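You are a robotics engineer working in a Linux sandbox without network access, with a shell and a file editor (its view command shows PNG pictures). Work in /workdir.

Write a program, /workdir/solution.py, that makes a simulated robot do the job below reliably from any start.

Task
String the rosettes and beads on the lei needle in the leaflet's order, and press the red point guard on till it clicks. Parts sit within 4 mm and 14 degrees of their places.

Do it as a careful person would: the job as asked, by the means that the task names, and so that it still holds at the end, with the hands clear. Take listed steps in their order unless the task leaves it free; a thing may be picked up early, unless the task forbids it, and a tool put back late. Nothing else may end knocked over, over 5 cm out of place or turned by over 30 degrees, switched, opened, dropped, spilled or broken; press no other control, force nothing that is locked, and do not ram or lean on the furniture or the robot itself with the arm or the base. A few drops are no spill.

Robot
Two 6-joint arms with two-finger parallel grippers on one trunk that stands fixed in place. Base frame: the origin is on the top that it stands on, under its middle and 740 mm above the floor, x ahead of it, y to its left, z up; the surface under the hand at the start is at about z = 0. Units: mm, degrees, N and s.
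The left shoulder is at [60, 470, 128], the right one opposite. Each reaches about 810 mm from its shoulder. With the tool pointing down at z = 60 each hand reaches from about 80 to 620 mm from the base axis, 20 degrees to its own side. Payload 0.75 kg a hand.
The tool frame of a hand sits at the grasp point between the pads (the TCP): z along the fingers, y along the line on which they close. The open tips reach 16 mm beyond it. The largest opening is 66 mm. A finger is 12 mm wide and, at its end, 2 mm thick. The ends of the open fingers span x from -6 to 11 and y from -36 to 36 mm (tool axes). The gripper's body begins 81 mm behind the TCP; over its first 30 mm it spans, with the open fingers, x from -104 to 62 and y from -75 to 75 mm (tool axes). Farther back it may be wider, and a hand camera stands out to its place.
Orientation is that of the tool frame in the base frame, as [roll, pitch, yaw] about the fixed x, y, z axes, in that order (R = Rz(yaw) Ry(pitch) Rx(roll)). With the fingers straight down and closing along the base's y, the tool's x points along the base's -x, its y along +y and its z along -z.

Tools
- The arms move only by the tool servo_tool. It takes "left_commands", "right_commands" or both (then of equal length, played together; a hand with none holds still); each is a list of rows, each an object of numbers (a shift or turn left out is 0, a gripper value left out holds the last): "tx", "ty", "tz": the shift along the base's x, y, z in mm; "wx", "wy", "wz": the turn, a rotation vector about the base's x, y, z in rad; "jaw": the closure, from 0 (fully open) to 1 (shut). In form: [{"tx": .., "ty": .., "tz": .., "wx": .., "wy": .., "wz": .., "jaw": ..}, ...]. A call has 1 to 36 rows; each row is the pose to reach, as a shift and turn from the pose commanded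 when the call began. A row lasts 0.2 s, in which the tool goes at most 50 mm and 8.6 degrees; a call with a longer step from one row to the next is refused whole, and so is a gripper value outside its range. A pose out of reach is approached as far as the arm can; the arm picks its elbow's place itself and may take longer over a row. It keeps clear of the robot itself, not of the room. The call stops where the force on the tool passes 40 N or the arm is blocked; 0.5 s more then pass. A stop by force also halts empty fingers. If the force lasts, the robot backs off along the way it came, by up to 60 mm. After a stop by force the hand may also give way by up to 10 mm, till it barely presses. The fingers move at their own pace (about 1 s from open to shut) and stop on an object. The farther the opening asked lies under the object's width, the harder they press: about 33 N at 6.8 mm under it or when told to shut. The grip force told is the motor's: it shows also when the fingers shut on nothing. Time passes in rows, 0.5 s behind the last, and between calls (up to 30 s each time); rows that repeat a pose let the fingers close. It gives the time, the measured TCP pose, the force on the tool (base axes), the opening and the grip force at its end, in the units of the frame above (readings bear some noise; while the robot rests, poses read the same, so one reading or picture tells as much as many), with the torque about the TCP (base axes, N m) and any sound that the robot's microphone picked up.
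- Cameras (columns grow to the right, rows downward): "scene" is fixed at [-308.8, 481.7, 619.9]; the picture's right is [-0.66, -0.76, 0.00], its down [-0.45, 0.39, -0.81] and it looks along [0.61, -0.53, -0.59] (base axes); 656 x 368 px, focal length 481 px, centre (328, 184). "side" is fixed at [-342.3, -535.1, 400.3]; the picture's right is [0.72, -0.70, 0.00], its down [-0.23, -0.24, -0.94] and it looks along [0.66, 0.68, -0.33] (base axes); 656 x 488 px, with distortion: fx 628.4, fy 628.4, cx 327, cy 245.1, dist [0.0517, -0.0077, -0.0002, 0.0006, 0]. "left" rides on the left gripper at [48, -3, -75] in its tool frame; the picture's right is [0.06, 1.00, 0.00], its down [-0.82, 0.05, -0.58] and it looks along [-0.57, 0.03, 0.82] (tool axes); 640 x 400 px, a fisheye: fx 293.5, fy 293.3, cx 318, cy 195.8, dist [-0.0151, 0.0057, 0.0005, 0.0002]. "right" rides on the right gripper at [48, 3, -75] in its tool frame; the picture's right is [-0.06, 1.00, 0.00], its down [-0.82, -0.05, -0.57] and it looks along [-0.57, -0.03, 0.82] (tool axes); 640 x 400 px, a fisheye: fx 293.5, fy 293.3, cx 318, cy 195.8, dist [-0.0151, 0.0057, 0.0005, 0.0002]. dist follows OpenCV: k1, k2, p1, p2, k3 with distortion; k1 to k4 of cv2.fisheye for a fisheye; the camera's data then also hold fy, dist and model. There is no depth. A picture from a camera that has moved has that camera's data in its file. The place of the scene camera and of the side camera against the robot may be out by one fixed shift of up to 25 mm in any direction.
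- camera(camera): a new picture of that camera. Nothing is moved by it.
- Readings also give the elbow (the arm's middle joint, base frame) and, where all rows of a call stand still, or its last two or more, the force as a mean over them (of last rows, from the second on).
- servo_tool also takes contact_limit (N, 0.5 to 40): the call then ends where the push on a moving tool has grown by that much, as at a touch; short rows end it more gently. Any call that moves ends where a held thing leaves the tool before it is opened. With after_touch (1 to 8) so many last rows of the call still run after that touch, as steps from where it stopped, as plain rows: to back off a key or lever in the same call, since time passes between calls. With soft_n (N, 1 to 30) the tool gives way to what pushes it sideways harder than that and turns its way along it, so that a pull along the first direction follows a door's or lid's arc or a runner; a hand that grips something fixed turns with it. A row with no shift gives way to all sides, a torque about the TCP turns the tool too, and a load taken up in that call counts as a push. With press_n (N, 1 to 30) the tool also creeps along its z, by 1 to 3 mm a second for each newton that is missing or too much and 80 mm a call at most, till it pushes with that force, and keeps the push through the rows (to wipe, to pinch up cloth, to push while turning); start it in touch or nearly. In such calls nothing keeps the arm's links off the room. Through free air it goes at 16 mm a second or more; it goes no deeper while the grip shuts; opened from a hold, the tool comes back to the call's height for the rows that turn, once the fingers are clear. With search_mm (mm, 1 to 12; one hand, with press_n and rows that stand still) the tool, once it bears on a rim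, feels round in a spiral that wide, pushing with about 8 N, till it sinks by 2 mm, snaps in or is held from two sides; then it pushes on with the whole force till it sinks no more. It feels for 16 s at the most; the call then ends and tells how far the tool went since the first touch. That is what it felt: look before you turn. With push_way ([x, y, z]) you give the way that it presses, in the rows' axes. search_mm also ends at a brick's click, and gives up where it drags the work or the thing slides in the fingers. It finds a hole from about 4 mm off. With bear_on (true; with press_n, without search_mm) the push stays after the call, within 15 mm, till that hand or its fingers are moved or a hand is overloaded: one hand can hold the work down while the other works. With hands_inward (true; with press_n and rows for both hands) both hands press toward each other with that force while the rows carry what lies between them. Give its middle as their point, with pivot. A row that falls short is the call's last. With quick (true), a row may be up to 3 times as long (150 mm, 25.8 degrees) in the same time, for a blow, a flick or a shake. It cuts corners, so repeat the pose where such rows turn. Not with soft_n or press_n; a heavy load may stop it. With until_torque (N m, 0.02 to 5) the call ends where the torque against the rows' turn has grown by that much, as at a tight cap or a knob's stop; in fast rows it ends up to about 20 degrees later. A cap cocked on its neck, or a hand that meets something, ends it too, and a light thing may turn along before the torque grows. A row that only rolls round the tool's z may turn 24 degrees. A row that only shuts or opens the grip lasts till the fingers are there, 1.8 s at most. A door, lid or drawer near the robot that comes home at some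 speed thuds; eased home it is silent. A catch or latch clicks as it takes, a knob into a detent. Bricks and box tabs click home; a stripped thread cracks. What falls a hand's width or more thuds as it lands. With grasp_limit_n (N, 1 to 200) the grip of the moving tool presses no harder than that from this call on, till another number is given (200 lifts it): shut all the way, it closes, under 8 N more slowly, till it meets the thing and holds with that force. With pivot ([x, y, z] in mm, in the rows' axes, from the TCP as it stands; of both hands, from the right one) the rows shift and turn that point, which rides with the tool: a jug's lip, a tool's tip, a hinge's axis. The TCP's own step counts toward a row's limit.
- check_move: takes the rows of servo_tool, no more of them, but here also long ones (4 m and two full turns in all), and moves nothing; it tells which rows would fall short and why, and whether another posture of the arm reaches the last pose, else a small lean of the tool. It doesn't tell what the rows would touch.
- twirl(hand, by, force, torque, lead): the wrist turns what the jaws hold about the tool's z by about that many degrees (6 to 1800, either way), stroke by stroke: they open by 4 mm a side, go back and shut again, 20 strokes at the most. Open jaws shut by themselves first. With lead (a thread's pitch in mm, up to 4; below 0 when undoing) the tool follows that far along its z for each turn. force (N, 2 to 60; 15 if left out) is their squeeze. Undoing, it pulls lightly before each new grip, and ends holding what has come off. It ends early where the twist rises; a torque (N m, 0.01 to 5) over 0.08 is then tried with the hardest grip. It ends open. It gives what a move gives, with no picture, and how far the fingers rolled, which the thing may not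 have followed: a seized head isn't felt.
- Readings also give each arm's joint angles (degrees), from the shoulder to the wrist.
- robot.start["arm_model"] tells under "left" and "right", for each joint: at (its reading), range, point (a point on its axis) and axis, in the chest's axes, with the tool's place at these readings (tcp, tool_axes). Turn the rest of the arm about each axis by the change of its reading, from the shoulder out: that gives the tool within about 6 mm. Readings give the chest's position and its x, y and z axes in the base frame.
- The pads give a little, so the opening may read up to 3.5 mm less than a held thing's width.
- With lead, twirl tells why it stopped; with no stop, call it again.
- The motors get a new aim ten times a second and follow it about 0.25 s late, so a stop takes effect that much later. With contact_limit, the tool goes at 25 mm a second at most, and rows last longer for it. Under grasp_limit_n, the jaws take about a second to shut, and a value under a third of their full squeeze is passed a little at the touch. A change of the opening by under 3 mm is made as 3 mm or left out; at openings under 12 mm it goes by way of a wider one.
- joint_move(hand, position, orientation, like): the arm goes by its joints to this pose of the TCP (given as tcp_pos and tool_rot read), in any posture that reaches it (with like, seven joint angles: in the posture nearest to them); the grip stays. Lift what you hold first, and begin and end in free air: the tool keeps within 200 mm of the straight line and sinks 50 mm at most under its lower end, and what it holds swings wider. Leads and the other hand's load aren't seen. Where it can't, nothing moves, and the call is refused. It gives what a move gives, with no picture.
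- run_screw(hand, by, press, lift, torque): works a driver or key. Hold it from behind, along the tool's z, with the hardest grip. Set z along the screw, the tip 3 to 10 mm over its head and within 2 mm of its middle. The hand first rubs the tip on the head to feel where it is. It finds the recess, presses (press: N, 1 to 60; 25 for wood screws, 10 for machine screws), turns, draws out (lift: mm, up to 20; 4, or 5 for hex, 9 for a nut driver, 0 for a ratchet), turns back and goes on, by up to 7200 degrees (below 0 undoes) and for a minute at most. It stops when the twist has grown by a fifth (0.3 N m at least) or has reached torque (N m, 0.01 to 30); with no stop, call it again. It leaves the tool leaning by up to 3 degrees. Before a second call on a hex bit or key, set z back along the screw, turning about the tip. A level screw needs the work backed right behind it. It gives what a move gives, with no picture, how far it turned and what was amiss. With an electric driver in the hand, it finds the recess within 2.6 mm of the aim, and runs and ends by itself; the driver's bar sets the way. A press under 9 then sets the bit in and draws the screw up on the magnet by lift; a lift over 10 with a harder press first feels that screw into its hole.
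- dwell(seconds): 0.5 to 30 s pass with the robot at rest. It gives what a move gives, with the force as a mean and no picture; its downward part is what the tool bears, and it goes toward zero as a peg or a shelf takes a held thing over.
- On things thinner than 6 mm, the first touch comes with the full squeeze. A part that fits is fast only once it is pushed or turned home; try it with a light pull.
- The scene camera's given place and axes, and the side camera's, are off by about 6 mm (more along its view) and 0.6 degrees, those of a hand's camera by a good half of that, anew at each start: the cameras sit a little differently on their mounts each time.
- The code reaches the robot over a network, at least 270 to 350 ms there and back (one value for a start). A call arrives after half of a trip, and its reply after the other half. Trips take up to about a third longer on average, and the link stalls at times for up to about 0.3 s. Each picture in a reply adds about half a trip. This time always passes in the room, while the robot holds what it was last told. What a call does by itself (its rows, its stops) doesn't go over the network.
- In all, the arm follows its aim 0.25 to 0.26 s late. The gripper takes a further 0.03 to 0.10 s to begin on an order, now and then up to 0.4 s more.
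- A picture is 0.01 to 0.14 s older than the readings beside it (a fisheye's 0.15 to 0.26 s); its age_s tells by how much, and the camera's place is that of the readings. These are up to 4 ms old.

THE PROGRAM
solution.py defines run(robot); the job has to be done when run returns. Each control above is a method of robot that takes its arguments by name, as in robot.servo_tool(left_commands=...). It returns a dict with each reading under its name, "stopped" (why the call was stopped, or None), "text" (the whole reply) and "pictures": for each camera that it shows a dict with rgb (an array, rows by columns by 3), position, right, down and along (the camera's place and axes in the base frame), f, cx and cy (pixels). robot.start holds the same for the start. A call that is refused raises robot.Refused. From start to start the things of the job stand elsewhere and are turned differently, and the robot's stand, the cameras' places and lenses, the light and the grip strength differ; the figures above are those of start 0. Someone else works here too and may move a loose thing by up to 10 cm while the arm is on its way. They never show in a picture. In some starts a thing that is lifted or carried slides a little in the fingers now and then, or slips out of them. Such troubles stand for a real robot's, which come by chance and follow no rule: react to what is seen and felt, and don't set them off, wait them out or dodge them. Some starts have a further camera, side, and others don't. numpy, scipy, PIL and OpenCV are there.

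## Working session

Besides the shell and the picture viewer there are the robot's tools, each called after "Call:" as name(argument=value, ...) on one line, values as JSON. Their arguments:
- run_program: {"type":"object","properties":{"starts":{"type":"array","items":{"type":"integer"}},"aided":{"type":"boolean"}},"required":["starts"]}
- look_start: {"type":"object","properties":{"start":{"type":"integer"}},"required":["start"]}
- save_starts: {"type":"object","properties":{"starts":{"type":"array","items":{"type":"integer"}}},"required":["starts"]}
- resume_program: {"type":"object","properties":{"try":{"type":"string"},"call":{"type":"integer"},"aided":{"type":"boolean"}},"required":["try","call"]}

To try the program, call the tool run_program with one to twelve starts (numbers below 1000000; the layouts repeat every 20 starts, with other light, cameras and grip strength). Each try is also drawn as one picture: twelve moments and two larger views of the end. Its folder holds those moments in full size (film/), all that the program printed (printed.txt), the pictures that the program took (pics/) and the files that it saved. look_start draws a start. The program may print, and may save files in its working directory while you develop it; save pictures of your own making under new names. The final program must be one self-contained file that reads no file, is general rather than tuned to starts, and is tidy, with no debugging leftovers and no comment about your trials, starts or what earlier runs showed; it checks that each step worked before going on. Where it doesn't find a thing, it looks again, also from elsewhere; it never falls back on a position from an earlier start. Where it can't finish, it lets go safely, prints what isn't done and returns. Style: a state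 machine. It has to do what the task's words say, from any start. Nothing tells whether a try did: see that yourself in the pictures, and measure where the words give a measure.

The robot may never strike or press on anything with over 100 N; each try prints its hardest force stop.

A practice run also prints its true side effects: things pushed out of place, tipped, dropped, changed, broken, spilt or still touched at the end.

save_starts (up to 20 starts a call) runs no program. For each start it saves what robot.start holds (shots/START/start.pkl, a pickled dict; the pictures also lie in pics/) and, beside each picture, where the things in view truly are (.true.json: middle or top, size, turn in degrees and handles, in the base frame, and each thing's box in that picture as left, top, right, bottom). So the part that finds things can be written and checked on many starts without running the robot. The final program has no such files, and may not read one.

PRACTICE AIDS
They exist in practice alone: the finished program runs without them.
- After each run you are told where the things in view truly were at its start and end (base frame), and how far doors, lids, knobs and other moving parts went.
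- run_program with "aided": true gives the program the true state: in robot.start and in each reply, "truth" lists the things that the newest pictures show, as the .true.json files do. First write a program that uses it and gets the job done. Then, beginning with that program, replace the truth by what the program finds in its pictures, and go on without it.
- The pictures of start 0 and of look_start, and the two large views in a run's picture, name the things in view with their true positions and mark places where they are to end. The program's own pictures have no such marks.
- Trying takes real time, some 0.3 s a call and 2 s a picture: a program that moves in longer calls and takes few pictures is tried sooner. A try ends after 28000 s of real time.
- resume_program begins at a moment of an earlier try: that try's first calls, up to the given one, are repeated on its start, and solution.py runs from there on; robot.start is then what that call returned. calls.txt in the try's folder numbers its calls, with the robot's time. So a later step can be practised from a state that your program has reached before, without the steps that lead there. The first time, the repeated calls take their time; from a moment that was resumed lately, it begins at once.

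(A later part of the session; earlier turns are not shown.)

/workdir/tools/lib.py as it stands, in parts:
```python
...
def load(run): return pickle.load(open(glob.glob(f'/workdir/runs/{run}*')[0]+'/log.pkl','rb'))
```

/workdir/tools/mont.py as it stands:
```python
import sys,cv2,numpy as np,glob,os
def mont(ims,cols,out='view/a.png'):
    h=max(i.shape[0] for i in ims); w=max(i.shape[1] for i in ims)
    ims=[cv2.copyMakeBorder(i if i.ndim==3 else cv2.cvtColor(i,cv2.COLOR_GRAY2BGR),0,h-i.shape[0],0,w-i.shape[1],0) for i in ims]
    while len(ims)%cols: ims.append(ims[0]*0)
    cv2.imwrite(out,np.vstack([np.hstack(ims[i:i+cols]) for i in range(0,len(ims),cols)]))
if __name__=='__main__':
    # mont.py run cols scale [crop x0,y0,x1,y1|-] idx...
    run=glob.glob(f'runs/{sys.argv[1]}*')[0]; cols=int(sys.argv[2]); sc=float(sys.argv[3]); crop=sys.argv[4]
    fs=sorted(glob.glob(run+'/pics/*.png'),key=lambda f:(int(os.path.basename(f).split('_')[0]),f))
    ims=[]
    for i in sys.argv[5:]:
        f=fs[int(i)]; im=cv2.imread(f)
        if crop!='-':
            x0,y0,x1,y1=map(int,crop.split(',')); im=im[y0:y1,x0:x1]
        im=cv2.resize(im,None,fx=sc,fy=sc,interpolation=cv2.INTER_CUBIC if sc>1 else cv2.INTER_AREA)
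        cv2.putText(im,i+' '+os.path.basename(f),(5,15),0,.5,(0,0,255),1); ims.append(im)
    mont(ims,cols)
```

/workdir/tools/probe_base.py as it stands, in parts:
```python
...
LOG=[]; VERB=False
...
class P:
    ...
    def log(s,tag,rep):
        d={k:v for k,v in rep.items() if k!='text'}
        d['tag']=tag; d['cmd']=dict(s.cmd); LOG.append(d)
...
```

```bash
cd /workdir; R=$(ls -d runs/* | tail -1); cat $R/out.txt | cut -c1-330; python3 tools/mont.py $(basename $R) 3 1 - 4 5 6 8 12 17
```

```text
time_s: 11.9
left_tcp_pos: [232.5, 196.6, 267.8]
left_tool_rot: [-178.8, -23.3, -62.2]
left_force: [-0.1, 1.4, -1.5]
left_wrist_torque: [0.04, -0.04, -0.03]
left_grip_width: 66.0
left_gripper_force: 0.0
left_joint angles: [57.2, -21.6, 0.0, 107.4, 0.8, 70.9, 175.1]
left_elbow: [29.9, 517.0, 429.1]
left hand out of reach, approached as far as the arm can: row 1 (row 1: joint 6 at its end (1 is at the shoulder); short by 22.0 mm and 1.0 degrees)
right_tcp_pos: [280.6, -326.1, 304.5]
right_tool_rot: [179.6, 0.1, 179.8]
right_force: [1.1, 0.9, 0.2]
right_wrist_torque: [-0.01, -0.01, -0.05]
right_grip_width: 66.0
right_gripper_force: 0.0
right_joint angles: [32.8, -16.7, 0.0, 92.9, 0.3, 103.5, 33.0]
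right_elbow: [36.1, -486.2, 433.0]
left joints allow a turn about the tool's z of: [350.0, 0.0]
chest position: [-0.3, 0.0, 128.0]
chest axes: [[1.0, 0.0, 0.0], [0.0, 1.0, 0.0], [0.0, 0.0, 1.0]]
dict_keys(['stopped', 'text', 'time_s', 'left_tcp_pos', 'left_tool_rot', 'left_force', 'left_wrist_torque', 'left_grip_width', 'left_gripper_force', 'left_joint angles', 'left_elbow', 'left hand out of reach, approached as far as the arm can', 'right_tcp_pos', 'right_tool_rot', 'right_force', 'right_wrist_torque', 'right_grip_wi
J1 1.0 q [ 50.75 -23.38 108.04   4.04  72.21 167.29] lag [-24.2  -19.59  10.74  22.48  10.09 -51.77]
J1 0.04 q [ 50.98 -23.51 108.28   4.01  72.18 167.32] lag [-24.01 -19.72  10.98  22.44  10.06 -51.73]
J1 0.04 q [ 51.   -23.52 108.31   4.    72.17 167.34] lag [-24.03 -19.73  11.01  22.44  10.05 -51.72]
J1 0.04 q [ 51.   -23.55 108.35   4.    72.15 167.34] lag [-24.07 -19.76  11.05  22.43  10.03 -51.71]
J1 0.04 q [ 51.19 -23.52 108.37   3.92  72.1  167.53] lag [-23.92 -19.73  11.07  22.36   9.98 -51.52]
J1 0.04 q [ 51.19 -23.55 108.41   3.92  72.08 167.54] lag [-23.95 -19.76  11.11  22.36   9.96 -51.52]
J1 0.04 q [ 51.21 -23.72 108.46   3.93  72.11 167.56] lag [-23.98 -19.93  11.16  22.37   9.99 -51.49]
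J1 0.04 q [ 51.36 -23.78 108.43   3.87  72.19 167.72] lag [-23.87 -19.99  11.13  22.31  10.07 -51.33]
J1 0.04 q [ 51.37 -23.81 108.53   3.87  72.12 167.72] lag [-23.9  -20.02  11.23  22.31  10.   -51.33]
J1 0.04 q [ 51.39 -23.83 108.56   3.86  72.1  167.74] lag [-23.92 -20.04  11.26  22.3    9.98 -51.31]
J1 0.04 q [ 51.56 -23.81 108.57   3.79  72.07 167.92] lag [-23.79 -20.02  11.27  22.23   9.95 -51.13]
J1 0.04 q [ 51.58 -24.15 108.96   3.97  71.65 167.89] lag [-23.8  -20.36  11.66  22.41   9.53 -51.16]
J1 0.04 q [ 51.59 -24.21 109.04   3.97  71.62 167.9 ] lag [-23.84 -20.42  11.74  22.4    9.5  -51.16]
J1 0.04 q [ 51.61 -24.22 109.07   3.96  71.61 167.92] lag [-23.86 -20.43  11.77  22.4    9.49 -51.14]
J1 0.04 q [ 51.63 -24.23 109.11   3.99  71.58 167.83] lag [-23.88 -20.44  11.81  22.43   9.45 -51.22]
J1 0.04 q [ 51.86 -24.37 109.15   3.9   71.56 167.89] lag [-23.69 -20.58  11.85  22.34   9.44 -51.16]
J1 0.04 q [ 51.98 -24.33 109.11   3.82  71.64 168.03] lag [-23.6  -20.54  11.81  22.26   9.52 -51.03]
z 12 [311.1 203.  269.2] lag [-22.96 -16.98  11.11  21.72   9.63 -49.97]
z 1 [311.2 203.  268.8] lag [-22.98 -16.98  11.    21.75   9.73 -50.05]
z 1 [311.5 202.7 267.3] lag [-22.97 -16.92  11.04  21.79   9.63 -50.14]
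z 1 [311.5 202.7 267. ] lag [-22.97 -16.94  10.92  21.82   9.76 -50.2 ]
z 1 [311.5 202.7 265.8] lag [-22.95 -16.97  10.99  21.81   9.7  -50.16]
z 1 [311.5 202.7 264.5] lag [-22.95 -16.99  11.07  21.85   9.63 -50.24]
z 1 [311.8 202.8 263.8] lag [-23.02 -17.04  11.09  21.95   9.57 -50.41]
z 1 [311.9 202.7 262.9] lag [-23.02 -17.03  11.07  21.99   9.58 -50.49]
z 1 [311.9 202.6 262.2] lag [-22.94 -17.05  11.04  21.89   9.59 -50.44]
z 1 [311.2 203.1 259.8] lag [-22.97 -17.1   11.3   22.01   9.61 -50.7 ]
z 1 [311.  203.2 257.7] lag [-22.98 -17.03  11.39  22.09   9.66 -50.83]
z 3 [311.  203.5 253.3] lag [-23.   -17.13  11.77  22.19   9.37 -51.02]
z 3 [311.  203.4 251.3] lag [-22.97 -17.24  11.73  22.26   9.38 -51.3 ]
z 3 [311.1 203.3 248.4] lag [-22.97 -17.27  11.75  22.38   9.38 -51.54]
z 3 [311.3 203.3 245.1] lag [-22.99 -17.3   11.85  22.52   9.29 -51.83]
z 3 [311.5 203.1 243.4] lag [-23.01 -17.36  11.71  22.69   9.39 -52.09]
z 3 [311.2 203.6 240.8] lag [-23.   -17.48  11.73  22.73   9.54 -52.2 ]
zslow 3 [311.3 203.8 237.3] lag [-23.04 -17.54  11.91  22.88   9.42 -52.52]
zslow 3 [311.1 203.9 234.8] lag [-23.02 -17.7   12.02  23.01   9.35 -52.66]
zslow 3 [311.2 203.8 232.3] lag [-22.97 -17.81  12.08  23.06   9.25 -52.83]
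zslow 3 [311.1 204.  229. ] lag [-23.05 -17.89  12.23  23.35   9.2  -53.25]
zslow 3 [311.2 203.7 227.1] lag [-22.98 -17.98  12.16  23.39   9.21 -53.38]
zslow 3 [311.  203.7 224.9] lag [-23.03 -18.12  12.19  23.69   9.24 -53.93]
20 [243.9 212.  214.8] [1.5, -0.6, 0.0] None [([210.0, 50.0, 103.0], 0)]
16 [241.  209.7 214.7] [-0.1, -0.1, 0.2] None [([210.0, 50.0, 103.0], 0)]
12 [237.5 207.  214.6] [-1.0, 1.3, -0.6] None [([210.0, 50.0, 103.0], 0)]
8 [234.6 204.3 214.2] [0.5, 1.9, -0.8] None [([210.0, 50.0, 103.0], 0)]
4 [231.9 201.8 214. ] [0.6, 0.7, -1.0] None [([210.0, 50.0, 103.0], 0)]
0 [229.6 198.8 212.9] [-0.4, 1.8, -1.4] None [([210.0, 50.0, 103.0], 0)]
-4 [227.7 196.3 212.8] [-1.2, 1.8, -1.6] None [([210.0, 50.0, 103.0], 0)]
-8 [227.7 196.1 213.1] [0.1, 2.2, 0.0] None [([210.0, 50.0, 103.0], 0)]
-12 [227.2 192.9 212.9] [-1.1, 2.2, -1.1] None [([210.0, 50.0, 103.0], 0)]
-16 [227.3 192.7 213.2] [-1.3, 1.7, -1.1] None [([210.0, 50.0, 103.0], 0)]
-20 [225.4 189.9 213.4] [-0.4, 1.4, -0.9] None [([210.0, 50.0, 103.0], 0)]
```

View /workdir/view/a.png

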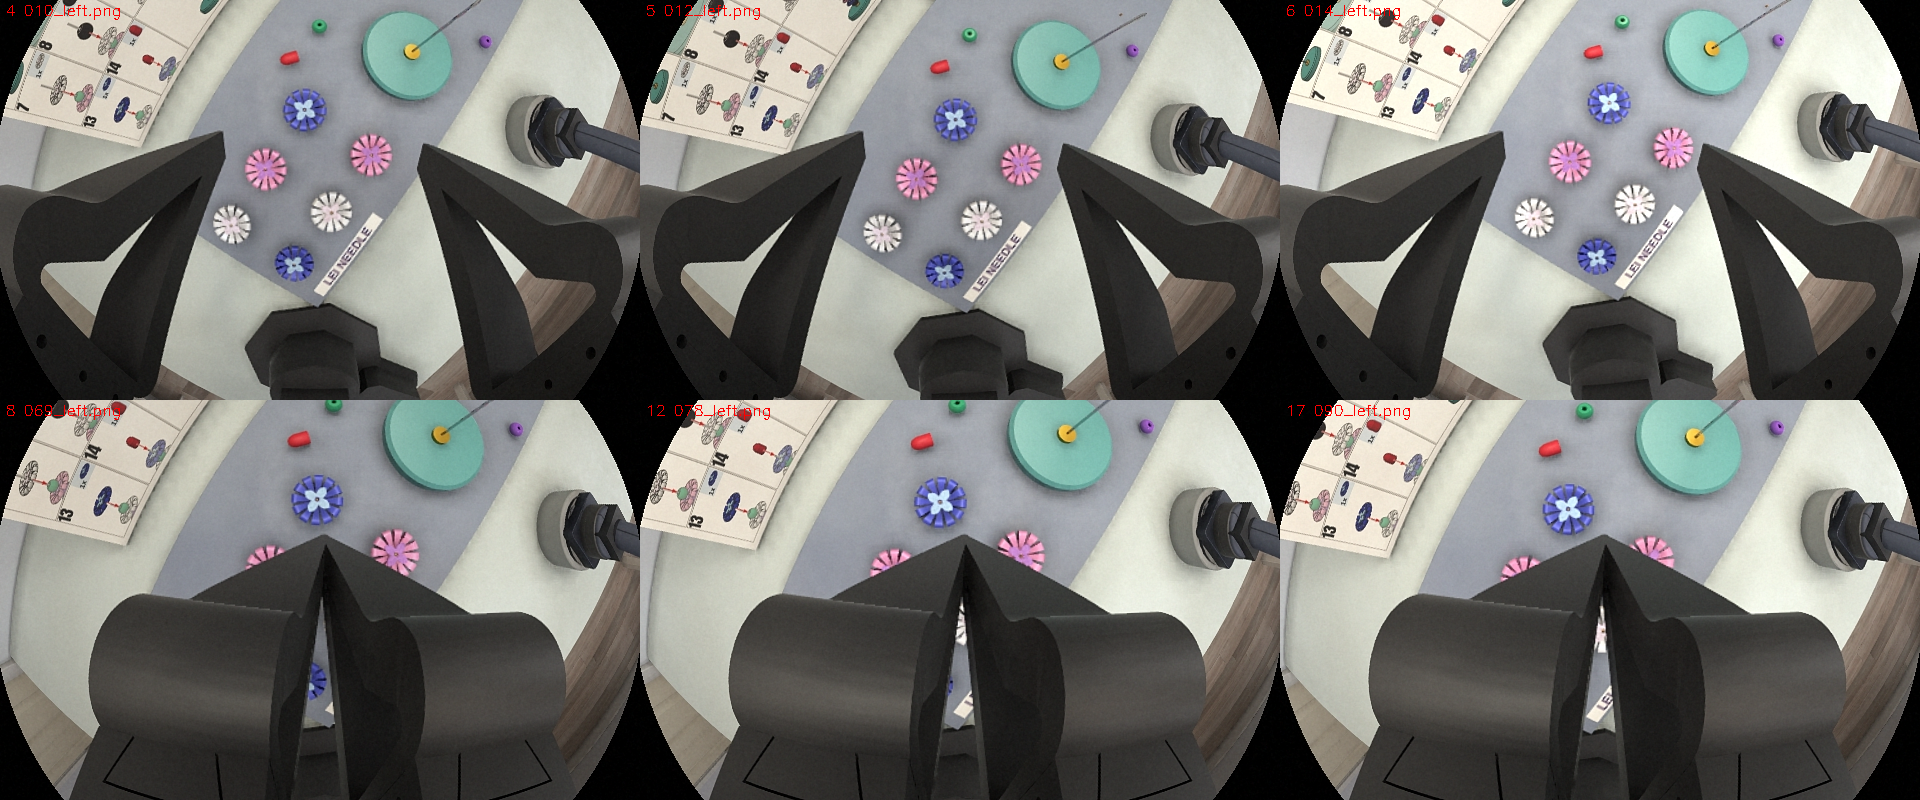

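```bash
mkdir -p /workdir/src; cd /workdir; cat > src/a_geom.py <<'E'
import numpy as np
import cv2
from scipy import ndimage, optimize
from scipy.spatial.transform import Rotation

UP = np.array([0.0, 0.0, 1.0])
HANDS = ("left", "right")


# ----------------------------------------------------------------------------- geometry

def norm(v):
    return np.linalg.norm(v, axis=-1)


def unit(v):
    v = np.asarray(v, float)
    return v / np.maximum(norm(v), 1e-12)[..., None]


def turn(vector):
    """Rotation matrices of rotation vectors."""
    v = np.asarray(vector, float)
    angle = np.maximum(norm(v), 1e-12)[..., None, None]
    k = np.cross(np.eye(3), v[..., None, :]) / angle
    return np.eye(3) + np.sin(angle) * k + (1 - np.cos(angle)) * k @ k


def turn_vector(matrix):
    return Rotation.from_matrix(matrix).as_rotvec()


def squared_up(matrix):
    u, _, v = np.linalg.svd(np.asarray(matrix, float))
    return u @ v


def apply(matrix, vector):
    return np.einsum("...ij,...j->...i", matrix, vector)


def angle_between(a, b):
    return np.degrees(np.arccos(np.clip(np.sum(unit(a) * unit(b), -1), -1, 1)))


def swing(a, b):
    """The shortest rotation that takes direction a to direction b."""
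    return turn(unit(np.cross(a, b)) * np.radians(angle_between(a, b)))


def across(axis):
    """Two unit vectors at right angles to the axis and to each other."""
    a = unit(np.cross(axis, [1.0, 0, 0] if abs(unit(axis)[0]) < 0.8 else [0, 1.0, 0]))
    return a, np.cross(unit(axis), a)


def flat(heading):
    return np.array([np.cos(np.radians(heading)), np.sin(np.radians(heading)), 0.0])


def bearing(vector):
    return np.degrees(np.arctan2(vector[1], vector[0]))


def attitude(heading, lean):
    """Tool axes with level jaws: the camera side faces the heading, and the fingers lean towards it."""
    lean = np.radians(lean)
    z = flat(heading) * np.sin(lean) - UP * np.cos(lean)
    x = flat(heading) * np.cos(lean) + UP * np.sin(lean)
    return np.column_stack([x, np.cross(z, x), z])


class Chain:
    """Kinematics of one arm, built from the robot's own arm model."""

    def __init__(self, start, hand):
        model = start["arm_model"][hand]
        live = [i for i, (low, high) in enumerate(model["range"]) if high > low]
        chest, axes = np.array(start["chest position"]), squared_up(start["chest axes"])
        self.live = live
        self.limits = np.radians(model["range"])[live]
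        self.zero = np.radians(model["at"])[live]
        self.points = np.array(model["point"])[live] @ axes + chest
        self.axes = unit(np.array(model["axis"])[live] @ axes)
        self.tcp = np.array(model["tcp"]) @ axes + chest
        self.tool = squared_up(np.array(model["tool_axes"]) @ axes).T
        self.shoulder = self.points[1]
        self.hand_length = norm(self.tcp - self.points[4])
        self.span = norm(self.points[2] - self.points[1]) + norm(self.points[4] - self.points[2])

    def links(self, q):
        """TCP, tool axes, and each joint's point and axis, for one or many sets of joint angles."""
        q = np.asarray(q, float)
        rot = np.broadcast_to(np.eye(3), q.shape[:-1] + (3, 3))
        shift = np.zeros(q.shape[:-1] + (3,))
        points, axes = [], []
        for i in range(6):
            axes.append(rot @ self.axes[i])
            points.append(rot @ self.points[i] + shift)
            step = turn(axes[-1] * (q[..., i, None] - self.zero[i]))
            rot, shift = step @ rot, apply(step, shift - points[-1]) + points[-1]
        return rot @ self.tcp + shift, rot @ self.tool, np.stack(points, -2), np.stack(axes, -2)

    def pose(self, q):
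        return self.links(q)[:2]

    def jacobian(self, q):
        p, _, points, axes = self.links(q)
        return np.hstack([np.cross(axes, p - points), axes]).T

    def follow(self, p, rot, q):
        """The joint angles next to q that give this pose, or None."""
        q = np.array(q, float)
        for _ in range(30):
            here, now, points, axes = self.links(q)
            miss = np.r_[p - here, 100 * turn_vector(rot @ now.T)]
            if norm(miss) < 0.005:
                return q
            jac = np.hstack([np.cross(axes, here - points), 100 * axes]).T
            step = np.linalg.solve(jac.T @ jac + np.eye(6), jac.T @ miss)
            q += step * min(1.0, 0.35 / np.abs(step).max())
        return None

    def solve(self, p, rot, margin=5.0):
        """Joint angles for a pose with the elbow up and the wrist unflipped, or None if out of reach."""
        wrist = p - rot[:, 2] * self.hand_length - self.shoulder
        if not 0.25 * self.span < norm(wrist) < 0.982 * self.span:
            return None
        q = np.radians([0.0, 0.0, 90.0, 0.0, 70.0, 0.0])
        swung = bearing(wrist) - bearing(self.points[4] - self.shoulder)
        q[0] = self.zero[0] + np.radians((swung + 180) % 360 - 180) * np.sign(self.axes[0, 2])
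        _, seed = self.pose(q)
        q[5] = turn_vector(rot @ seed.T @ swing(rot[:, 2], seed[:, 2])) @ self.links(q)[3][5]
        q = self.follow(p, rot, q)
        if q is None:
            return None
        q[5] = (q[5] + np.pi) % (2 * np.pi) - np.pi
        inside = (q > self.limits[:, 0] + np.radians(margin)) & (q < self.limits[:, 1] - np.radians(margin))
        return q if inside.all() and abs(q[3]) < np.radians(80) and q[4] > np.radians(12) else None
E
cat > tools/dev_arm.py <<'E'
import sys,pickle; sys.path.insert(0,'/workdir/src')
from a_geom import *
BAND=np.radians([.25,.7,.45,.2,.25,.2])
OUT=open('out.txt','w'); LOG=[]
np.set_printoptions(suppress=True,linewidth=200,precision=2)
def pr(*a): print(*a,file=OUT,flush=True)
class Arm:
    def __init__(s,robot,h):
        s.r=robot; s.h=h; s.k=Chain(robot.start,h); s.take(robot.start); s.aim=s.q.copy(); s.mid=np.zeros(6)
    def take(s,rep):
        s.rep=rep; s.p=np.array(rep[s.h+'_tcp_pos']); s.R=Rotation.from_euler('xyz',rep[s.h+'_tool_rot'],degrees=True).as_matrix()
        s.q=s.k.follow(s.p,s.R,np.radians(rep[s.h+'_joint angles'])[s.k.live]); s.F=np.array(rep[s.h+'_force']); s.w=rep[s.h+'_grip_width']
    def play(s,qs,jaw=None,**kw):
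        p0,R0=s.k.pose(s.aim); rows=[]
        for q in qs:
            p,R=s.k.pose(q); row=dict(zip(('tx','ty','tz','wx','wy','wz'),map(float,np.r_[p-p0,turn_vector(R@R0.T)])))
            if jaw is not None: row['jaw']=jaw
            rows.append(row)
        q0=s.q.copy(); rep=s.r.servo_tool(**{s.h+'_commands':rows},**kw); s.take(rep); s.aim=np.array(qs[-1])
        extra={k:v for k,v in rep.items() if not k.startswith(('left_','right_','chest','text','truth','time','pictures','stopped')) and 'allow' not in k}
        if rep['stopped'] or extra: pr('  !!',rep['stopped'],extra)
        if rep['stopped'] or any('reach' in k for k in extra): s.aim=s.q-s.mid
        LOG.append(dict(tag='go',h=s.h,q=s.q,aim=s.aim,t=rep['time_s'],F=s.F))
        return q0
    def joint(s,q,step=30,**kw):
        while True:
            p0,R0=s.k.pose(s.aim); p1,R1=s.k.pose(q); d=q-s.aim
            n=int(np.ceil(max(norm(p1-p0)/step,np.degrees(np.abs(d).sum())/9,np.degrees(np.abs(d).max())/6,1)))
            qs=[s.aim+d*(i+1)/n for i in range(n)]
            s.play(qs[:24],**kw)
            if n<=24 or s.rep['stopped']: return
    def go(s,p,R,**kw):
        q=s.k.solve(np.array(p,float),R); assert q is not None,(p,R); s.joint(q-s.mid,**kw)
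    def to(s,qd,pace=4.,**kw):
        e=qd-s.q; move=np.abs(e)>np.radians(.05)
        a0=np.where(move,s.q-s.mid+np.sign(e)*BAND,s.q-s.mid); a1=a0+e*move
        n=int(np.ceil(max(norm(s.k.pose(qd)[0]-s.p)/pace,np.degrees(np.abs(e).max())/3,1)))
        q0=s.play([a0+(a1-a0)*(i+1)/n for i in range(n)],**kw)
        m=s.q-q0; est=s.q-s.aim+np.sign(e)*BAND
        ok=move&(m*np.sign(e)>np.radians(.08)); stuck=move&~ok
        s.mid=np.where(ok,s.mid+.7*(est-s.mid),np.where(stuck,s.mid-.5*e,s.mid))
    def settle(s,p,R,tol=.5,n=8,**kw):
        p=np.array(p,float)
        for i in range(n):
            e=p-s.p; w=turn_vector(R@s.R.T)
            if norm(e[:2])<tol and abs(e[2])<2*tol and np.degrees(norm(w))<1.2: break
            if norm(e)<2.5 and np.degrees(norm(w))<1.0:
                J=s.k.jacobian(s.q)[:3]; W=np.diag([1,1,.4]); lam=np.array([300,300,200,25,25,1e4])
                qd=s.q+np.linalg.solve(J.T@W@W@J+np.diag(lam**2.),J.T@W@W@e)
            else: qd=s.k.follow(p,R,s.q)
            s.to(qd,**kw)
        return i,p-s.p
    def jaw(s,j,**kw): s.play([s.aim]*7,jaw=j,**kw)
    def cam(s,c=None,tag=''):
        rep=s.r.camera(camera=c or s.h); s.truth=rep.get('truth'); LOG.append(dict(tag='cam '+tag,h=s.h,q=s.q,pictures=rep['pictures'],truth=s.truth,rep={k:v for k,v in s.rep.items() if k not in('truth','text')})); return rep
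    def find(s,name,near):
        T=[t for t in s.truth if t['name']==name]; return min(T,key=lambda t:norm(np.array(t['centre'])-near)) if T else None
def save(): pickle.dump(LOG,open('log.pkl','wb'))
E
cat > solution.py <<'E'
import sys; sys.path.insert(0,'/workdir/tools')
from dev_arm import *
def run(robot):
    L=Arm(robot,'left'); Rr=Arm(robot,'right'); rng=np.random.default_rng(0)
    Rr.go([280,-330,300],attitude(180,0))
    R=attitude(-95,30)
    L.go([230,200,270],attitude(180,0)); L.go([230,150,270],R); L.go([210,50,250],R)
    for i in range(10):
        p=np.array([210,50,235])+rng.uniform(-1,1,3)*[20,20,8]
        pr('settle',L.settle(p,R),np.degrees(L.mid))
        if i<4: L.cam()
    for z in range(220,230): pass
    L.go([260,50,250],R); L.jaw(1)
    for d in range(24,-21,-4):
        L.to(L.k.follow(np.array([210+d,50,190.]),R,L.q)); L.cam('side')
        t=L.find('needle stand',0); pr(d,L.p,L.F,t['centre'],t['tilt'])
    L.go([260,50,190],R); L.cam('side'); t=L.find('needle stand',0); pr(t)
    save()
E
```

```text
(no output)
```

Call:
run_program(starts=[0], aided=true)

```text
start 0: the program ran to its end; ended at 118 s after 97 calls; force stops 0; side effects: none; picture: runs/007_start0/film.png
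truly, at the start (base frame, mm): large black bead middle [265.0, -276.0, 20.0], turned 78.0 degrees; blue rosette middle [180.0, 335.0, 21.0], turned -90.0 degrees; purple bead middle [137.0, -42.0, 16.0], turned 47.0 degrees; pink rosette middle [180.0, 175.0, 21.0], turned -90.0 degrees; green bead middle [181.0, -295.0, 7.0], turned 61.0 degrees; white rosette middle [180.0, 255.0, 21.0], turned -90.0 degrees; large black bead middle [312.0, -226.0, 20.0], turned -68.0 degrees; pink rosette middle [270.0, 255.0, 21.0], turned -90.0 degrees; purple bead middle [386.0, 50.0, 7.0], turned 171.0 degrees; white rosette middle [270.0, 335.0, 21.0], turned -90.0 degrees; green bead middle [313.0, 82.0, 16.0], turned -11.0 degrees; blue rosette middle [270.0, 175.0, 21.0], turned -90.0 degrees; point guard middle [319.0, 134.0, 16.0], turned 54.0 degrees; lei needle board middle [245.0, 50.0, 12.0], turned -90.0 degrees; needle stand middle [210.0, 50.0, 103.0], turned -90.0 degrees; lei leaflet middle [532.0, 117.0, 133.0], turned -90.0 degrees
truly, at the end (base frame, mm): large black bead middle [265.0, -276.0, 20.0], turned 78.0 degrees; blue rosette middle [180.0, 335.0, 21.0], turned -90.0 degrees; purple bead middle [137.0, -42.0, 16.0], turned 47.0 degrees; pink rosette middle [180.0, 175.0, 21.0], turned -90.0 degrees; green bead middle [181.0, -295.0, 7.0], turned 61.0 degrees; white rosette middle [180.0, 255.0, 21.0], turned -90.0 degrees; large black bead middle [312.0, -226.0, 20.0], turned -68.0 degrees; pink rosette middle [270.0, 255.0, 21.0], turned -90.0 degrees; purple bead middle [386.0, 50.0, 7.0], turned 171.0 degrees; white rosette middle [270.0, 335.0, 21.0], turned -90.0 degrees; green bead middle [313.0, 82.0, 16.0], turned -11.0 degrees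; blue rosette middle [270.0, 175.0, 21.0], turned -90.0 degrees; point guard middle [318.0, 135.0, 16.0], turned 140.0 degrees; needle stand middle [203.0, 60.0, 103.0], turned -77.0 degrees; lei needle board middle [245.0, 50.0, 12.0], turned -90.0 degrees; lei leaflet middle [532.0, 117.0, 133.0], turned -90.0 degrees
```

```bash
cd /workdir; R=$(ls -d runs/* | tail -1); cat $R/out.txt | cut -c1-230; python3 tools/mont.py $(basename $R) 3 1 - 4 5 6 8 15 19
```

```text
settle (7, array([ 0.08,  0.09, -1.14])) [ 0.73  0.49 -0.66 -2.23  1.54  2.03]
settle (6, array([ 0.36, -0.07, -0.2 ])) [ 0.7   0.66 -0.82 -2.04  1.39  1.79]
settle (4, array([ 0.07, -0.12,  0.9 ])) [ 0.71  0.64 -0.55 -2.05  1.41  2.08]
settle (5, array([-0.3 ,  0.13, -0.96])) [ 0.69  0.5  -0.54 -2.2   1.07  2.15]
settle (6, array([-0.1 ,  0.04,  0.57])) [ 0.54  0.84 -1.2  -2.02  1.65  1.76]
settle (6, array([0.43, 0.03, 0.96])) [ 0.7   0.54 -0.67 -2.26  1.58  2.11]
settle (7, array([ 1.19,  0.01, -0.85])) [ 0.43  0.63 -0.4  -2.    1.45  1.74]
settle (7, array([-0.13, -1.58,  1.26])) [ 0.52  0.49 -0.84 -2.17  1.92  1.96]
settle (7, array([-0.48, -0.45,  1.36])) [ 0.61  0.78 -0.96 -2.13  1.53  2.27]
settle (2, array([-0.07, -0.38,  0.51])) [ 0.58  0.56 -0.63 -2.    1.15  2.11]
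24 [232.7  50.2 191.5] [ 0.8 -2.8  0.2] [210.0, 50.0, 103.0] 0
20 [230.7  51.1 189.5] [ 2.1 -2.1 -0.3] [210.0, 50.0, 103.0] 0
16 [226.5  50.7 188.4] [ 2.  -2.   0.5] [210.0, 50.0, 103.0] 0
12 [222.3  50.2 188.3] [ 1.  -2.1 -0.2] [210.0, 50.0, 103.0] 0
8 [218.7  49.1 192.2] [ 1.2 -2.6  0.5] [210.0, 50.0, 103.0] 0
4 [217.3  51.2 193.1] [ 2.2 -2.   3. ] [210.0, 50.0, 103.0] 0
0 [217.4  50.8 193.1] [2.7 0.8 5.1] [210.0, 50.0, 103.0] 0
-4 [215.7  50.8 197.3] [ 5.6 -1.3  5.5] [210.0, 50.0, 103.0] 0
-8 [213.7  49.8 200.3] [ 8.   1.6 16.4] [208.0, 50.0, 104.0] 1
-12 [189.   49.9 182.9] [3.6 2.  6.5] [193.0, 48.0, 110.0] 9
-16 [189.4  51.1 183.7] [ 2.6 -0.9 -2.6] [192.0, 50.0, 110.0] 9
-20 [185.4  52.5 185.4] [ 3.4 -1.4 -0.6] [190.0, 51.0, 110.0] 9
{'name': 'needle stand', 'centre': [203.0, 60.0, 103.0], 'size': [110.0, 110.0, 188.0], 'yaw': -77.0, 'tilt': 0, 'foot_top_z': [9.0, 197.0]}
```

View /workdir/view/a.png

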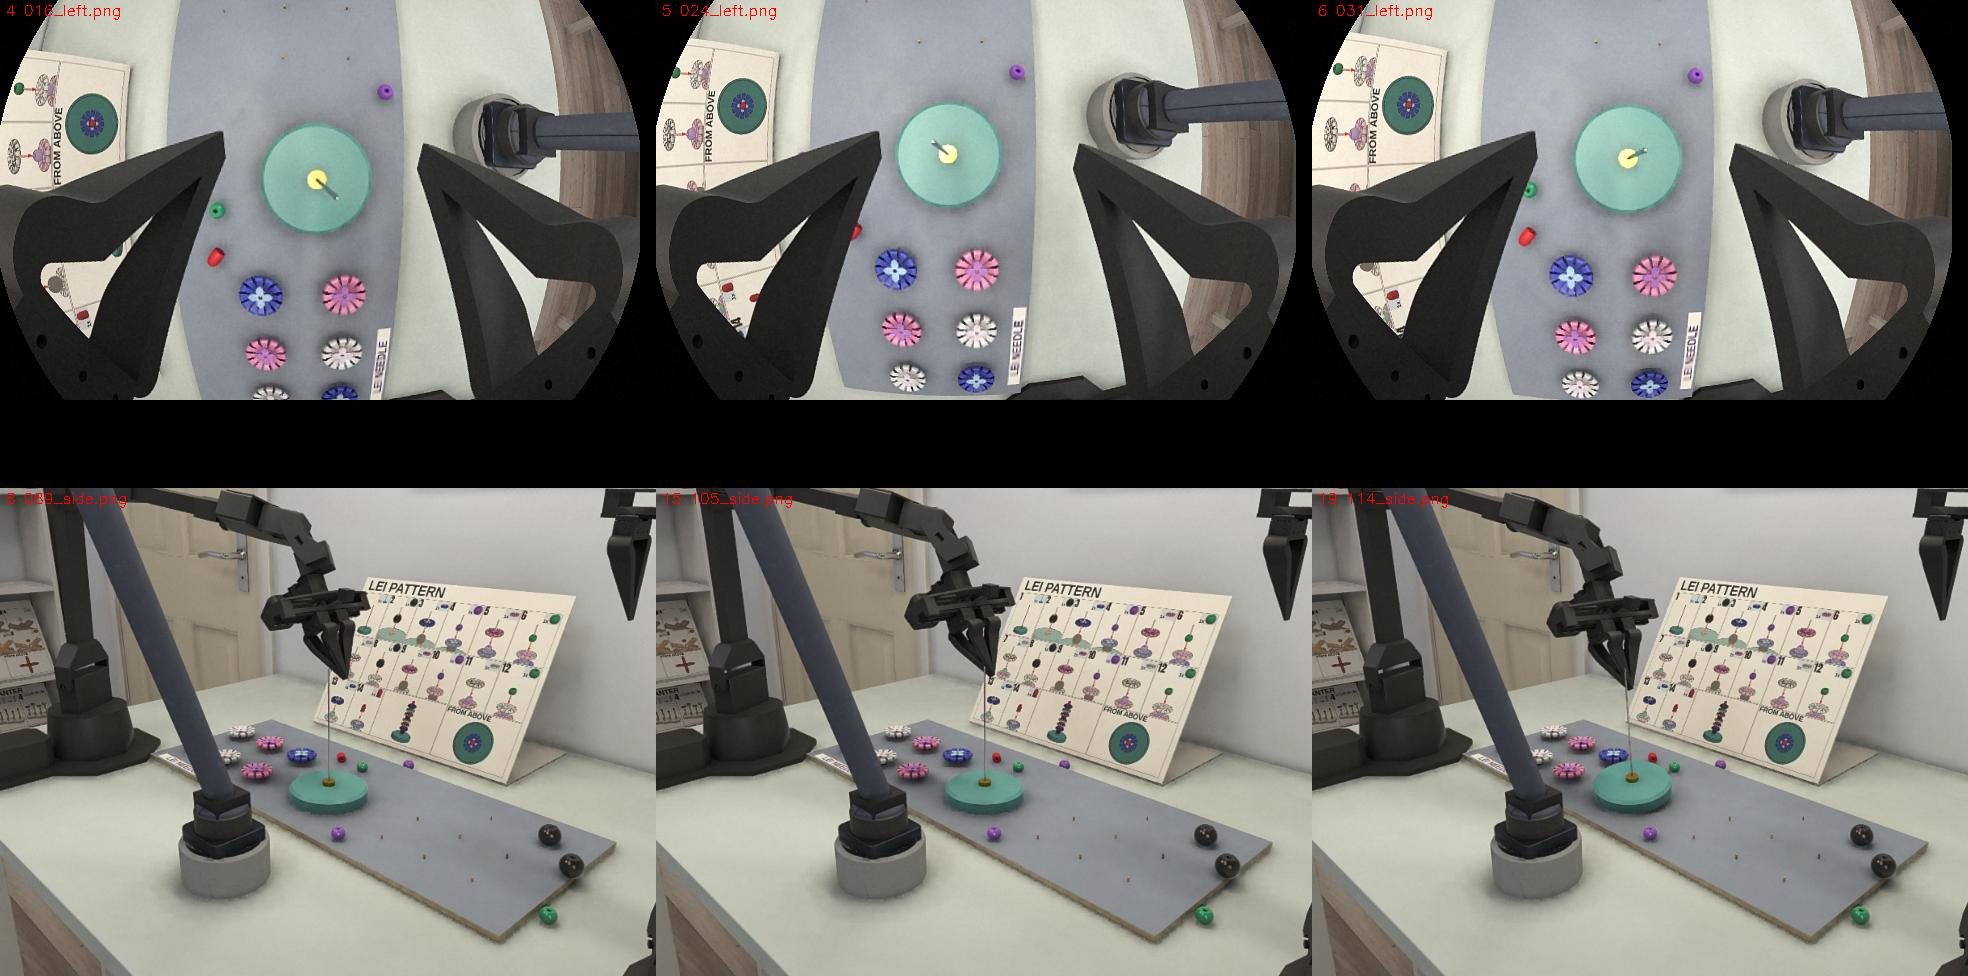

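```bash
cd /workdir; cat > solution.py <<'E'
import sys; sys.path.insert(0,'/workdir/tools')
from dev_arm import *
def run(robot):
    L=Arm(robot,'left'); Rr=Arm(robot,'right')
    Rr.go([280,-330,300],attitude(180,0))
    R=attitude(-95,30)
    L.go([230,200,270],attitude(180,0)); L.go([230,150,270],R); L.go([240,20,250],R)
    for j in range(5):
        e=np.eye(6)[j]; qs=[]; a0=L.aim.copy()
        for d in [2.0]+[.04]*24:
            L.play([L.aim+np.radians(d)*e]); qs.append(np.degrees(L.q-L.aim))
        qs=np.array(qs); pr('J',j,'pos',' '.join('%.2f'%x for x in qs[:,j]-qs[0,j]+.04*np.arange(25)),'| others ptp',np.ptp(qs,axis=0),'lag',qs[-1])
        qs=[]
        for d in [-.2]*14:
            L.play([L.aim+np.radians(d)*e]); qs.append(np.degrees(L.q-L.aim))
        qs=np.array(qs); pr('   back lag',' '.join('%.2f'%x for x in qs[:,j]),'| others ptp',np.ptp(qs,axis=0))
    save()
E
```

```text
(no output)
```

Call:
run_program(starts=[0])

```text
start 0: the program ran to its end; ended at 206 s after 199 calls; force stops 0; side effects: none; picture: runs/008_start0/film.png
truly, at the start (base frame, mm): large black bead middle [265.0, -276.0, 20.0], turned 78.0 degrees; blue rosette middle [180.0, 335.0, 21.0], turned -90.0 degrees; purple bead middle [137.0, -42.0, 16.0], turned 47.0 degrees; pink rosette middle [180.0, 175.0, 21.0], turned -90.0 degrees; green bead middle [181.0, -295.0, 7.0], turned 61.0 degrees; white rosette middle [180.0, 255.0, 21.0], turned -90.0 degrees; large black bead middle [312.0, -226.0, 20.0], turned -68.0 degrees; pink rosette middle [270.0, 255.0, 21.0], turned -90.0 degrees; purple bead middle [386.0, 50.0, 7.0], turned 171.0 degrees; white rosette middle [270.0, 335.0, 21.0], turned -90.0 degrees; green bead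 middle [313.0, 82.0, 16.0], turned -11.0 degrees; blue rosette middle [270.0, 175.0, 21.0], turned -90.0 degrees; point guard middle [319.0, 134.0, 16.0], turned 54.0 degrees; lei needle board middle [245.0, 50.0, 12.0], turned -90.0 degrees; needle stand middle [210.0, 50.0, 103.0], turned -90.0 degrees; lei leaflet middle [532.0, 117.0, 133.0], turned -90.0 degrees
truly, at the end (base frame, mm): large black bead middle [265.0, -276.0, 20.0], turned 78.0 degrees; blue rosette middle [180.0, 335.0, 21.0], turned -90.0 degrees; purple bead middle [137.0, -42.0, 16.0], turned 47.0 degrees; pink rosette middle [180.0, 175.0, 21.0], turned -90.0 degrees; green bead middle [181.0, -295.0, 7.0], turned 61.0 degrees; white rosette middle [180.0, 255.0, 21.0], turned -90.0 degrees; large black bead middle [312.0, -226.0, 20.0], turned -68.0 degrees; pink rosette middle [270.0, 255.0, 21.0], turned -90.0 degrees; purple bead middle [386.0, 50.0, 7.0], turned 171.0 degrees; white rosette middle [270.0, 335.0, 21.0], turned -90.0 degrees; green bead middle [313.0, 82.0, 16.0], turned -11.0 degrees; blue rosette middle [270.0, 175.0, 21.0], turned -90.0 degrees; point guard middle [319.0, 134.0, 16.0], turned 54.0 degrees; needle stand middle [210.0, 50.0, 103.0], turned -90.0 degrees; lei needle board middle [245.0, 50.0, 12.0], turned -90.0 degrees; lei leaflet middle [532.0, 117.0, 133.0], turned -90.0 degrees
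```

```bash
cd /workdir; R=$(ls -d runs/* | tail -1); cat $R/out.txt | cut -c1-330
```

```text
J 0 pos 0.00 -0.00 0.00 0.05 0.08 0.08 0.11 0.09 0.08 0.14 0.14 0.19 0.20 0.30 0.31 0.32 0.49 0.50 0.50 0.56 0.69 0.70 0.72 0.73 0.74 | others ptp [0.28 0.35 0.46 0.3  0.74 0.42] lag [ 0.25  0.58 -1.02 -1.99  1.96  1.86]
   back lag 0.47 0.67 0.83 0.71 0.78 0.68 0.56 0.64 0.78 0.70 0.63 0.68 0.67 0.74 | others ptp [0.36 0.07 0.17 0.42 0.49 0.46]
J 1 pos 0.00 0.39 0.36 0.40 0.37 0.43 0.58 0.65 0.66 0.68 0.70 0.69 0.73 0.74 1.08 1.24 1.31 1.33 1.35 1.41 1.43 1.40 1.41 1.43 1.46 | others ptp [0.07 0.67 0.6  0.47 0.84 0.29] lag [ 0.55  0.27 -1.01 -1.98  1.55  1.57]
   back lag 0.48 0.71 0.90 1.10 1.28 1.48 1.65 1.82 1.73 1.72 1.71 1.60 1.76 1.71 | others ptp [0.11 1.34 0.31 0.47 0.53 0.4 ]
J 2 pos 0.00 0.16 0.19 0.18 0.12 0.17 0.23 0.23 0.28 0.64 0.65 0.66 0.69 0.72 0.74 0.85 0.82 0.82 0.74 0.82 0.81 0.86 0.90 0.97 1.01 | others ptp [0.16 0.35 0.33 0.45 0.81 0.49] lag [ 0.67  1.13 -1.31 -2.07  1.57  2.09]
   back lag -1.10 -0.91 -0.76 -0.90 -0.88 -0.79 -0.62 -0.63 -0.60 -0.67 -0.52 -0.50 -0.57 -0.81 | others ptp [0.09 0.11 0.6  0.53 0.67 0.11]
J 3 pos 0.00 0.06 0.10 0.10 0.17 0.06 0.05 1.09 1.09 0.99 1.11 1.10 1.10 1.09 1.09 1.08 1.07 1.15 1.14 1.06 1.38 1.45 1.45 1.45 1.45 | others ptp [0.06 0.06 0.41 1.   0.41 0.45] lag [ 0.76  1.   -1.19 -1.95  1.69  1.88]
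   back lag -1.75 -1.65 -1.40 -1.80 -1.59 -1.39 -1.74 -1.58 -1.37 -1.81 -1.56 -1.35 -1.71 -1.69 | others ptp [0.08 0.06 0.11 0.46 0.19 0.36]
J 4 pos 0.00 0.10 0.05 0.14 0.43 0.43 0.41 0.41 0.34 0.32 0.30 0.47 0.80 0.80 0.80 0.78 0.80 0.78 0.81 0.78 0.76 0.76 1.04 1.06 1.10 | others ptp [0.1  0.13 0.33 0.13 0.42 0.16] lag [ 0.75  0.94 -0.83 -1.54  1.32  1.65]
   back lag 1.62 1.07 1.21 1.40 1.70 1.44 1.85 1.42 1.64 1.62 1.84 1.38 1.45 1.93 | others ptp [0.06 0.14 0.21 0.3  0.85 0.18]
```

```bash
cd /workdir; python3 - <<'E'
import pickle,numpy as np,glob
np.set_printoptions(suppress=True,linewidth=200,precision=2,formatter={'float':'{:6.2f}'.format})
L=pickle.load(open(glob.glob('runs/008*')[0]+'/log.pkl','rb'))
L=[e for e in L if e['h']=='left'][3:]
q0=L[0]['q']; a0=L[0]['aim']
for i,e in enumerate(L[:62]): print(i,np.degrees(e['aim']-a0)[:2],np.degrees(e['q']-q0),e['F'])
E
```

```text
0 [  0.00   0.00] [  0.00   0.00   0.00   0.00   0.00   0.00] [ -0.60   1.70  -1.40]
1 [  0.04   0.00] [ -0.00   0.00   0.01   0.07  -0.09  -0.03] [ -1.80   2.10  -0.30]
2 [  0.08   0.00] [  0.00   0.02  -0.03   0.06  -0.07  -0.02] [ -1.40   1.50  -1.30]
3 [  0.12   0.00] [  0.05   0.00  -0.03  -0.05  -0.13   0.07] [ -1.10   2.10  -1.30]
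4 [  0.16   0.00] [  0.08  -0.02  -0.00  -0.06  -0.14   0.09] [ -0.80   2.30  -0.60]
5 [  0.20   0.00] [  0.08   0.00  -0.05  -0.06  -0.12   0.11] [ -1.70   0.50  -0.50]
6 [  0.24   0.00] [  0.11  -0.03   0.04  -0.04  -0.40   0.11] [ -0.70   1.60  -0.90]
7 [  0.28   0.00] [  0.09   0.15  -0.07  -0.01  -0.21  -0.02] [ -0.20   3.10  -0.40]
8 [  0.32   0.00] [  0.08   0.17  -0.11   0.01  -0.05  -0.04] [ -1.30   2.70  -1.10]
9 [  0.36   0.00] [  0.14   0.17  -0.10   0.05  -0.16  -0.00] [  0.10   0.80   0.40]
10 [  0.40   0.00] [  0.14   0.20  -0.14   0.09  -0.12  -0.10] [ -0.30   2.10  -0.30]
11 [  0.44   0.00] [  0.19   0.15  -0.10  -0.02  -0.19  -0.01] [ -0.70   1.20  -0.70]
12 [  0.48   0.00] [  0.20   0.17  -0.12  -0.02  -0.19  -0.00] [  0.80   0.40   0.20]
13 [  0.52   0.00] [  0.30   0.17  -0.10  -0.02  -0.21  -0.01] [ -0.30   0.40  -1.20]
14 [  0.56   0.00] [  0.31   0.19  -0.15  -0.02  -0.18   0.01] [  0.30   0.30  -0.30]
15 [  0.60   0.00] [  0.32   0.18  -0.14  -0.03  -0.19   0.02] [  0.20   0.90  -1.00]
16 [  0.64   0.00] [  0.49   0.19  -0.16  -0.06  -0.19   0.09] [ -0.40   0.80   0.30]
17 [  0.68   0.00] [  0.50   0.18  -0.17  -0.07  -0.18   0.11] [ -1.00  -0.70  -0.10]
18 [  0.72   0.00] [  0.50   0.18  -0.17  -0.07  -0.18   0.11] [  1.00   1.20  -0.90]
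19 [  0.76   0.00] [  0.56   0.23  -0.25  -0.16  -0.08   0.20] [ -0.10   0.30   0.00]
20 [  0.80   0.00] [  0.69   0.24  -0.24  -0.17  -0.11   0.23] [  0.40   0.70   0.90]
21 [  0.84   0.00] [  0.70   0.25  -0.24  -0.17  -0.12   0.23] [  0.10   0.10  -0.40]
22 [  0.88   0.00] [  0.72   0.28  -0.34  -0.20   0.29   0.28] [ -1.70   2.40  -2.30]
23 [  0.92   0.00] [  0.73   0.30  -0.38  -0.20   0.32   0.30] [ -0.70   1.40  -0.70]
24 [  0.96   0.00] [  0.74   0.32  -0.42  -0.21   0.34   0.31] [ -0.30   0.70  -0.90]
25 [  0.76   0.00] [  0.75   0.26  -0.28  -0.13   0.06   0.18] [ -0.80   0.60   0.10]
26 [  0.56   0.00] [  0.75   0.24  -0.26   0.14  -0.13  -0.09] [ -0.90   0.50  -0.20]
27 [  0.36   0.00] [  0.71   0.24  -0.28   0.10  -0.03  -0.11] [ -0.70   2.00  -1.20]
28 [  0.16   0.00] [  0.39   0.26  -0.32   0.07   0.23  -0.11] [ -1.40   1.50  -1.30]
29 [ -0.04   0.00] [  0.26   0.28  -0.36  -0.10   0.14  -0.06] [ -0.50   0.80  -0.30]
30 [ -0.24   0.00] [ -0.03   0.29  -0.38  -0.06   0.17  -0.16] [ -0.50   0.40  -1.60]
31 [ -0.44   0.00] [ -0.36   0.30  -0.38   0.29   0.16  -0.23] [  0.30   0.60  -0.80]
32 [ -0.64   0.00] [ -0.48   0.31  -0.42  -0.10  -0.07  -0.18] [ -0.30  -1.10   1.40]
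33 [ -0.84   0.00] [ -0.54   0.31  -0.40  -0.07  -0.08  -0.25] [  0.30   0.20  -0.10]
34 [ -1.04   0.00] [ -0.82   0.29  -0.34  -0.07  -0.12  -0.24] [  0.40  -1.30   1.30]
35 [ -1.24   0.00] [ -1.09   0.31  -0.33  -0.06  -0.01  -0.23] [  0.80   0.40   0.20]
36 [ -1.44   0.00] [ -1.24   0.27  -0.29  -0.04  -0.01  -0.28] [ -0.30   0.30  -0.20]
37 [ -1.64   0.00] [ -1.45   0.31  -0.35  -0.05   0.13  -0.19] [ -1.50   1.00  -0.60]
38 [ -1.84   0.00] [ -1.58   0.28  -0.31  -0.08   0.35  -0.21] [ -1.60   2.60  -1.20]
39 [ -1.84   2.00] [ -1.77   1.51  -0.11   0.03  -0.33  -0.16] [ -1.00   0.50   0.60]
40 [ -1.84   2.04] [ -1.77   1.90  -0.26   0.03  -0.09  -0.12] [ -0.60   0.80  -0.10]
41 [ -1.84   2.08] [ -1.80   1.87  -0.18   0.11  -0.21  -0.20] [ -0.50   1.50   0.00]
42 [ -1.84   2.12] [ -1.82   1.91  -0.04   0.14  -0.38  -0.27] [  0.60  -1.20   1.80]
43 [ -1.84   2.16] [ -1.79   1.88   0.06   0.09  -0.48  -0.15] [ -0.30  -0.30   0.10]
44 [ -1.84   2.20] [ -1.80   1.94   0.09   0.04  -0.48  -0.16] [  0.10   0.10  -0.40]
45 [ -1.84   2.24] [ -1.82   2.09   0.11   0.17  -0.08  -0.27] [ -1.10   2.60  -0.80]
46 [ -1.84   2.28] [ -1.79   2.16   0.17   0.16  -0.11  -0.18] [ -2.10   2.60  -1.20]
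47 [ -1.84   2.32] [ -1.80   2.17   0.16   0.17  -0.10  -0.19] [ -1.40   2.20  -0.40]
48 [ -1.84   2.36] [ -1.80   2.19   0.12   0.16  -0.08  -0.17] [ -1.10   1.80  -1.00]
49 [ -1.84   2.40] [ -1.80   2.22   0.08   0.16  -0.07  -0.18] [ -1.10   1.80  -0.50]
50 [ -1.84   2.44] [ -1.79   2.20   0.12   0.13  -0.22  -0.16] [ -0.10   0.20   0.30]
51 [ -1.84   2.48] [ -1.80   2.24   0.06   0.26  -0.37  -0.22] [ -0.80   0.30   0.00]
52 [ -1.84   2.52] [ -1.81   2.25   0.08   0.27  -0.40  -0.24] [  0.40   0.10   0.00]
53 [ -1.84   2.56] [ -1.84   2.59  -0.05  -0.10   0.36  -0.07] [ -0.50   2.40  -1.60]
54 [ -1.84   2.60] [ -1.81   2.76  -0.21  -0.11   0.36  -0.04] [ -1.00   1.90  -0.30]
55 [ -1.84   2.64] [ -1.80   2.82  -0.22  -0.10   0.30  -0.05] [ -1.40   2.30  -0.20]
56 [ -1.84   2.68] [ -1.81   2.85  -0.28  -0.10   0.33  -0.04] [ -0.70   1.40  -0.70]
57 [ -1.84   2.72] [ -1.80   2.86  -0.32  -0.11   0.36  -0.03] [ -1.20   2.20  -0.40]
58 [ -1.84   2.76] [ -1.80   2.93  -0.39  -0.20   0.31   0.00] [ -1.00   2.40  -0.80]
59 [ -1.84   2.80] [ -1.80   2.94  -0.42  -0.20   0.31   0.01] [ -1.20   1.80  -0.80]
60 [ -1.84   2.84] [ -1.81   2.91  -0.34  -0.13   0.19  -0.04] [  0.00   1.10  -0.10]
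61 [ -1.84   2.88] [ -1.79   2.92  -0.37  -0.16   0.06  -0.01] [  0.20   2.30   1.20]
```

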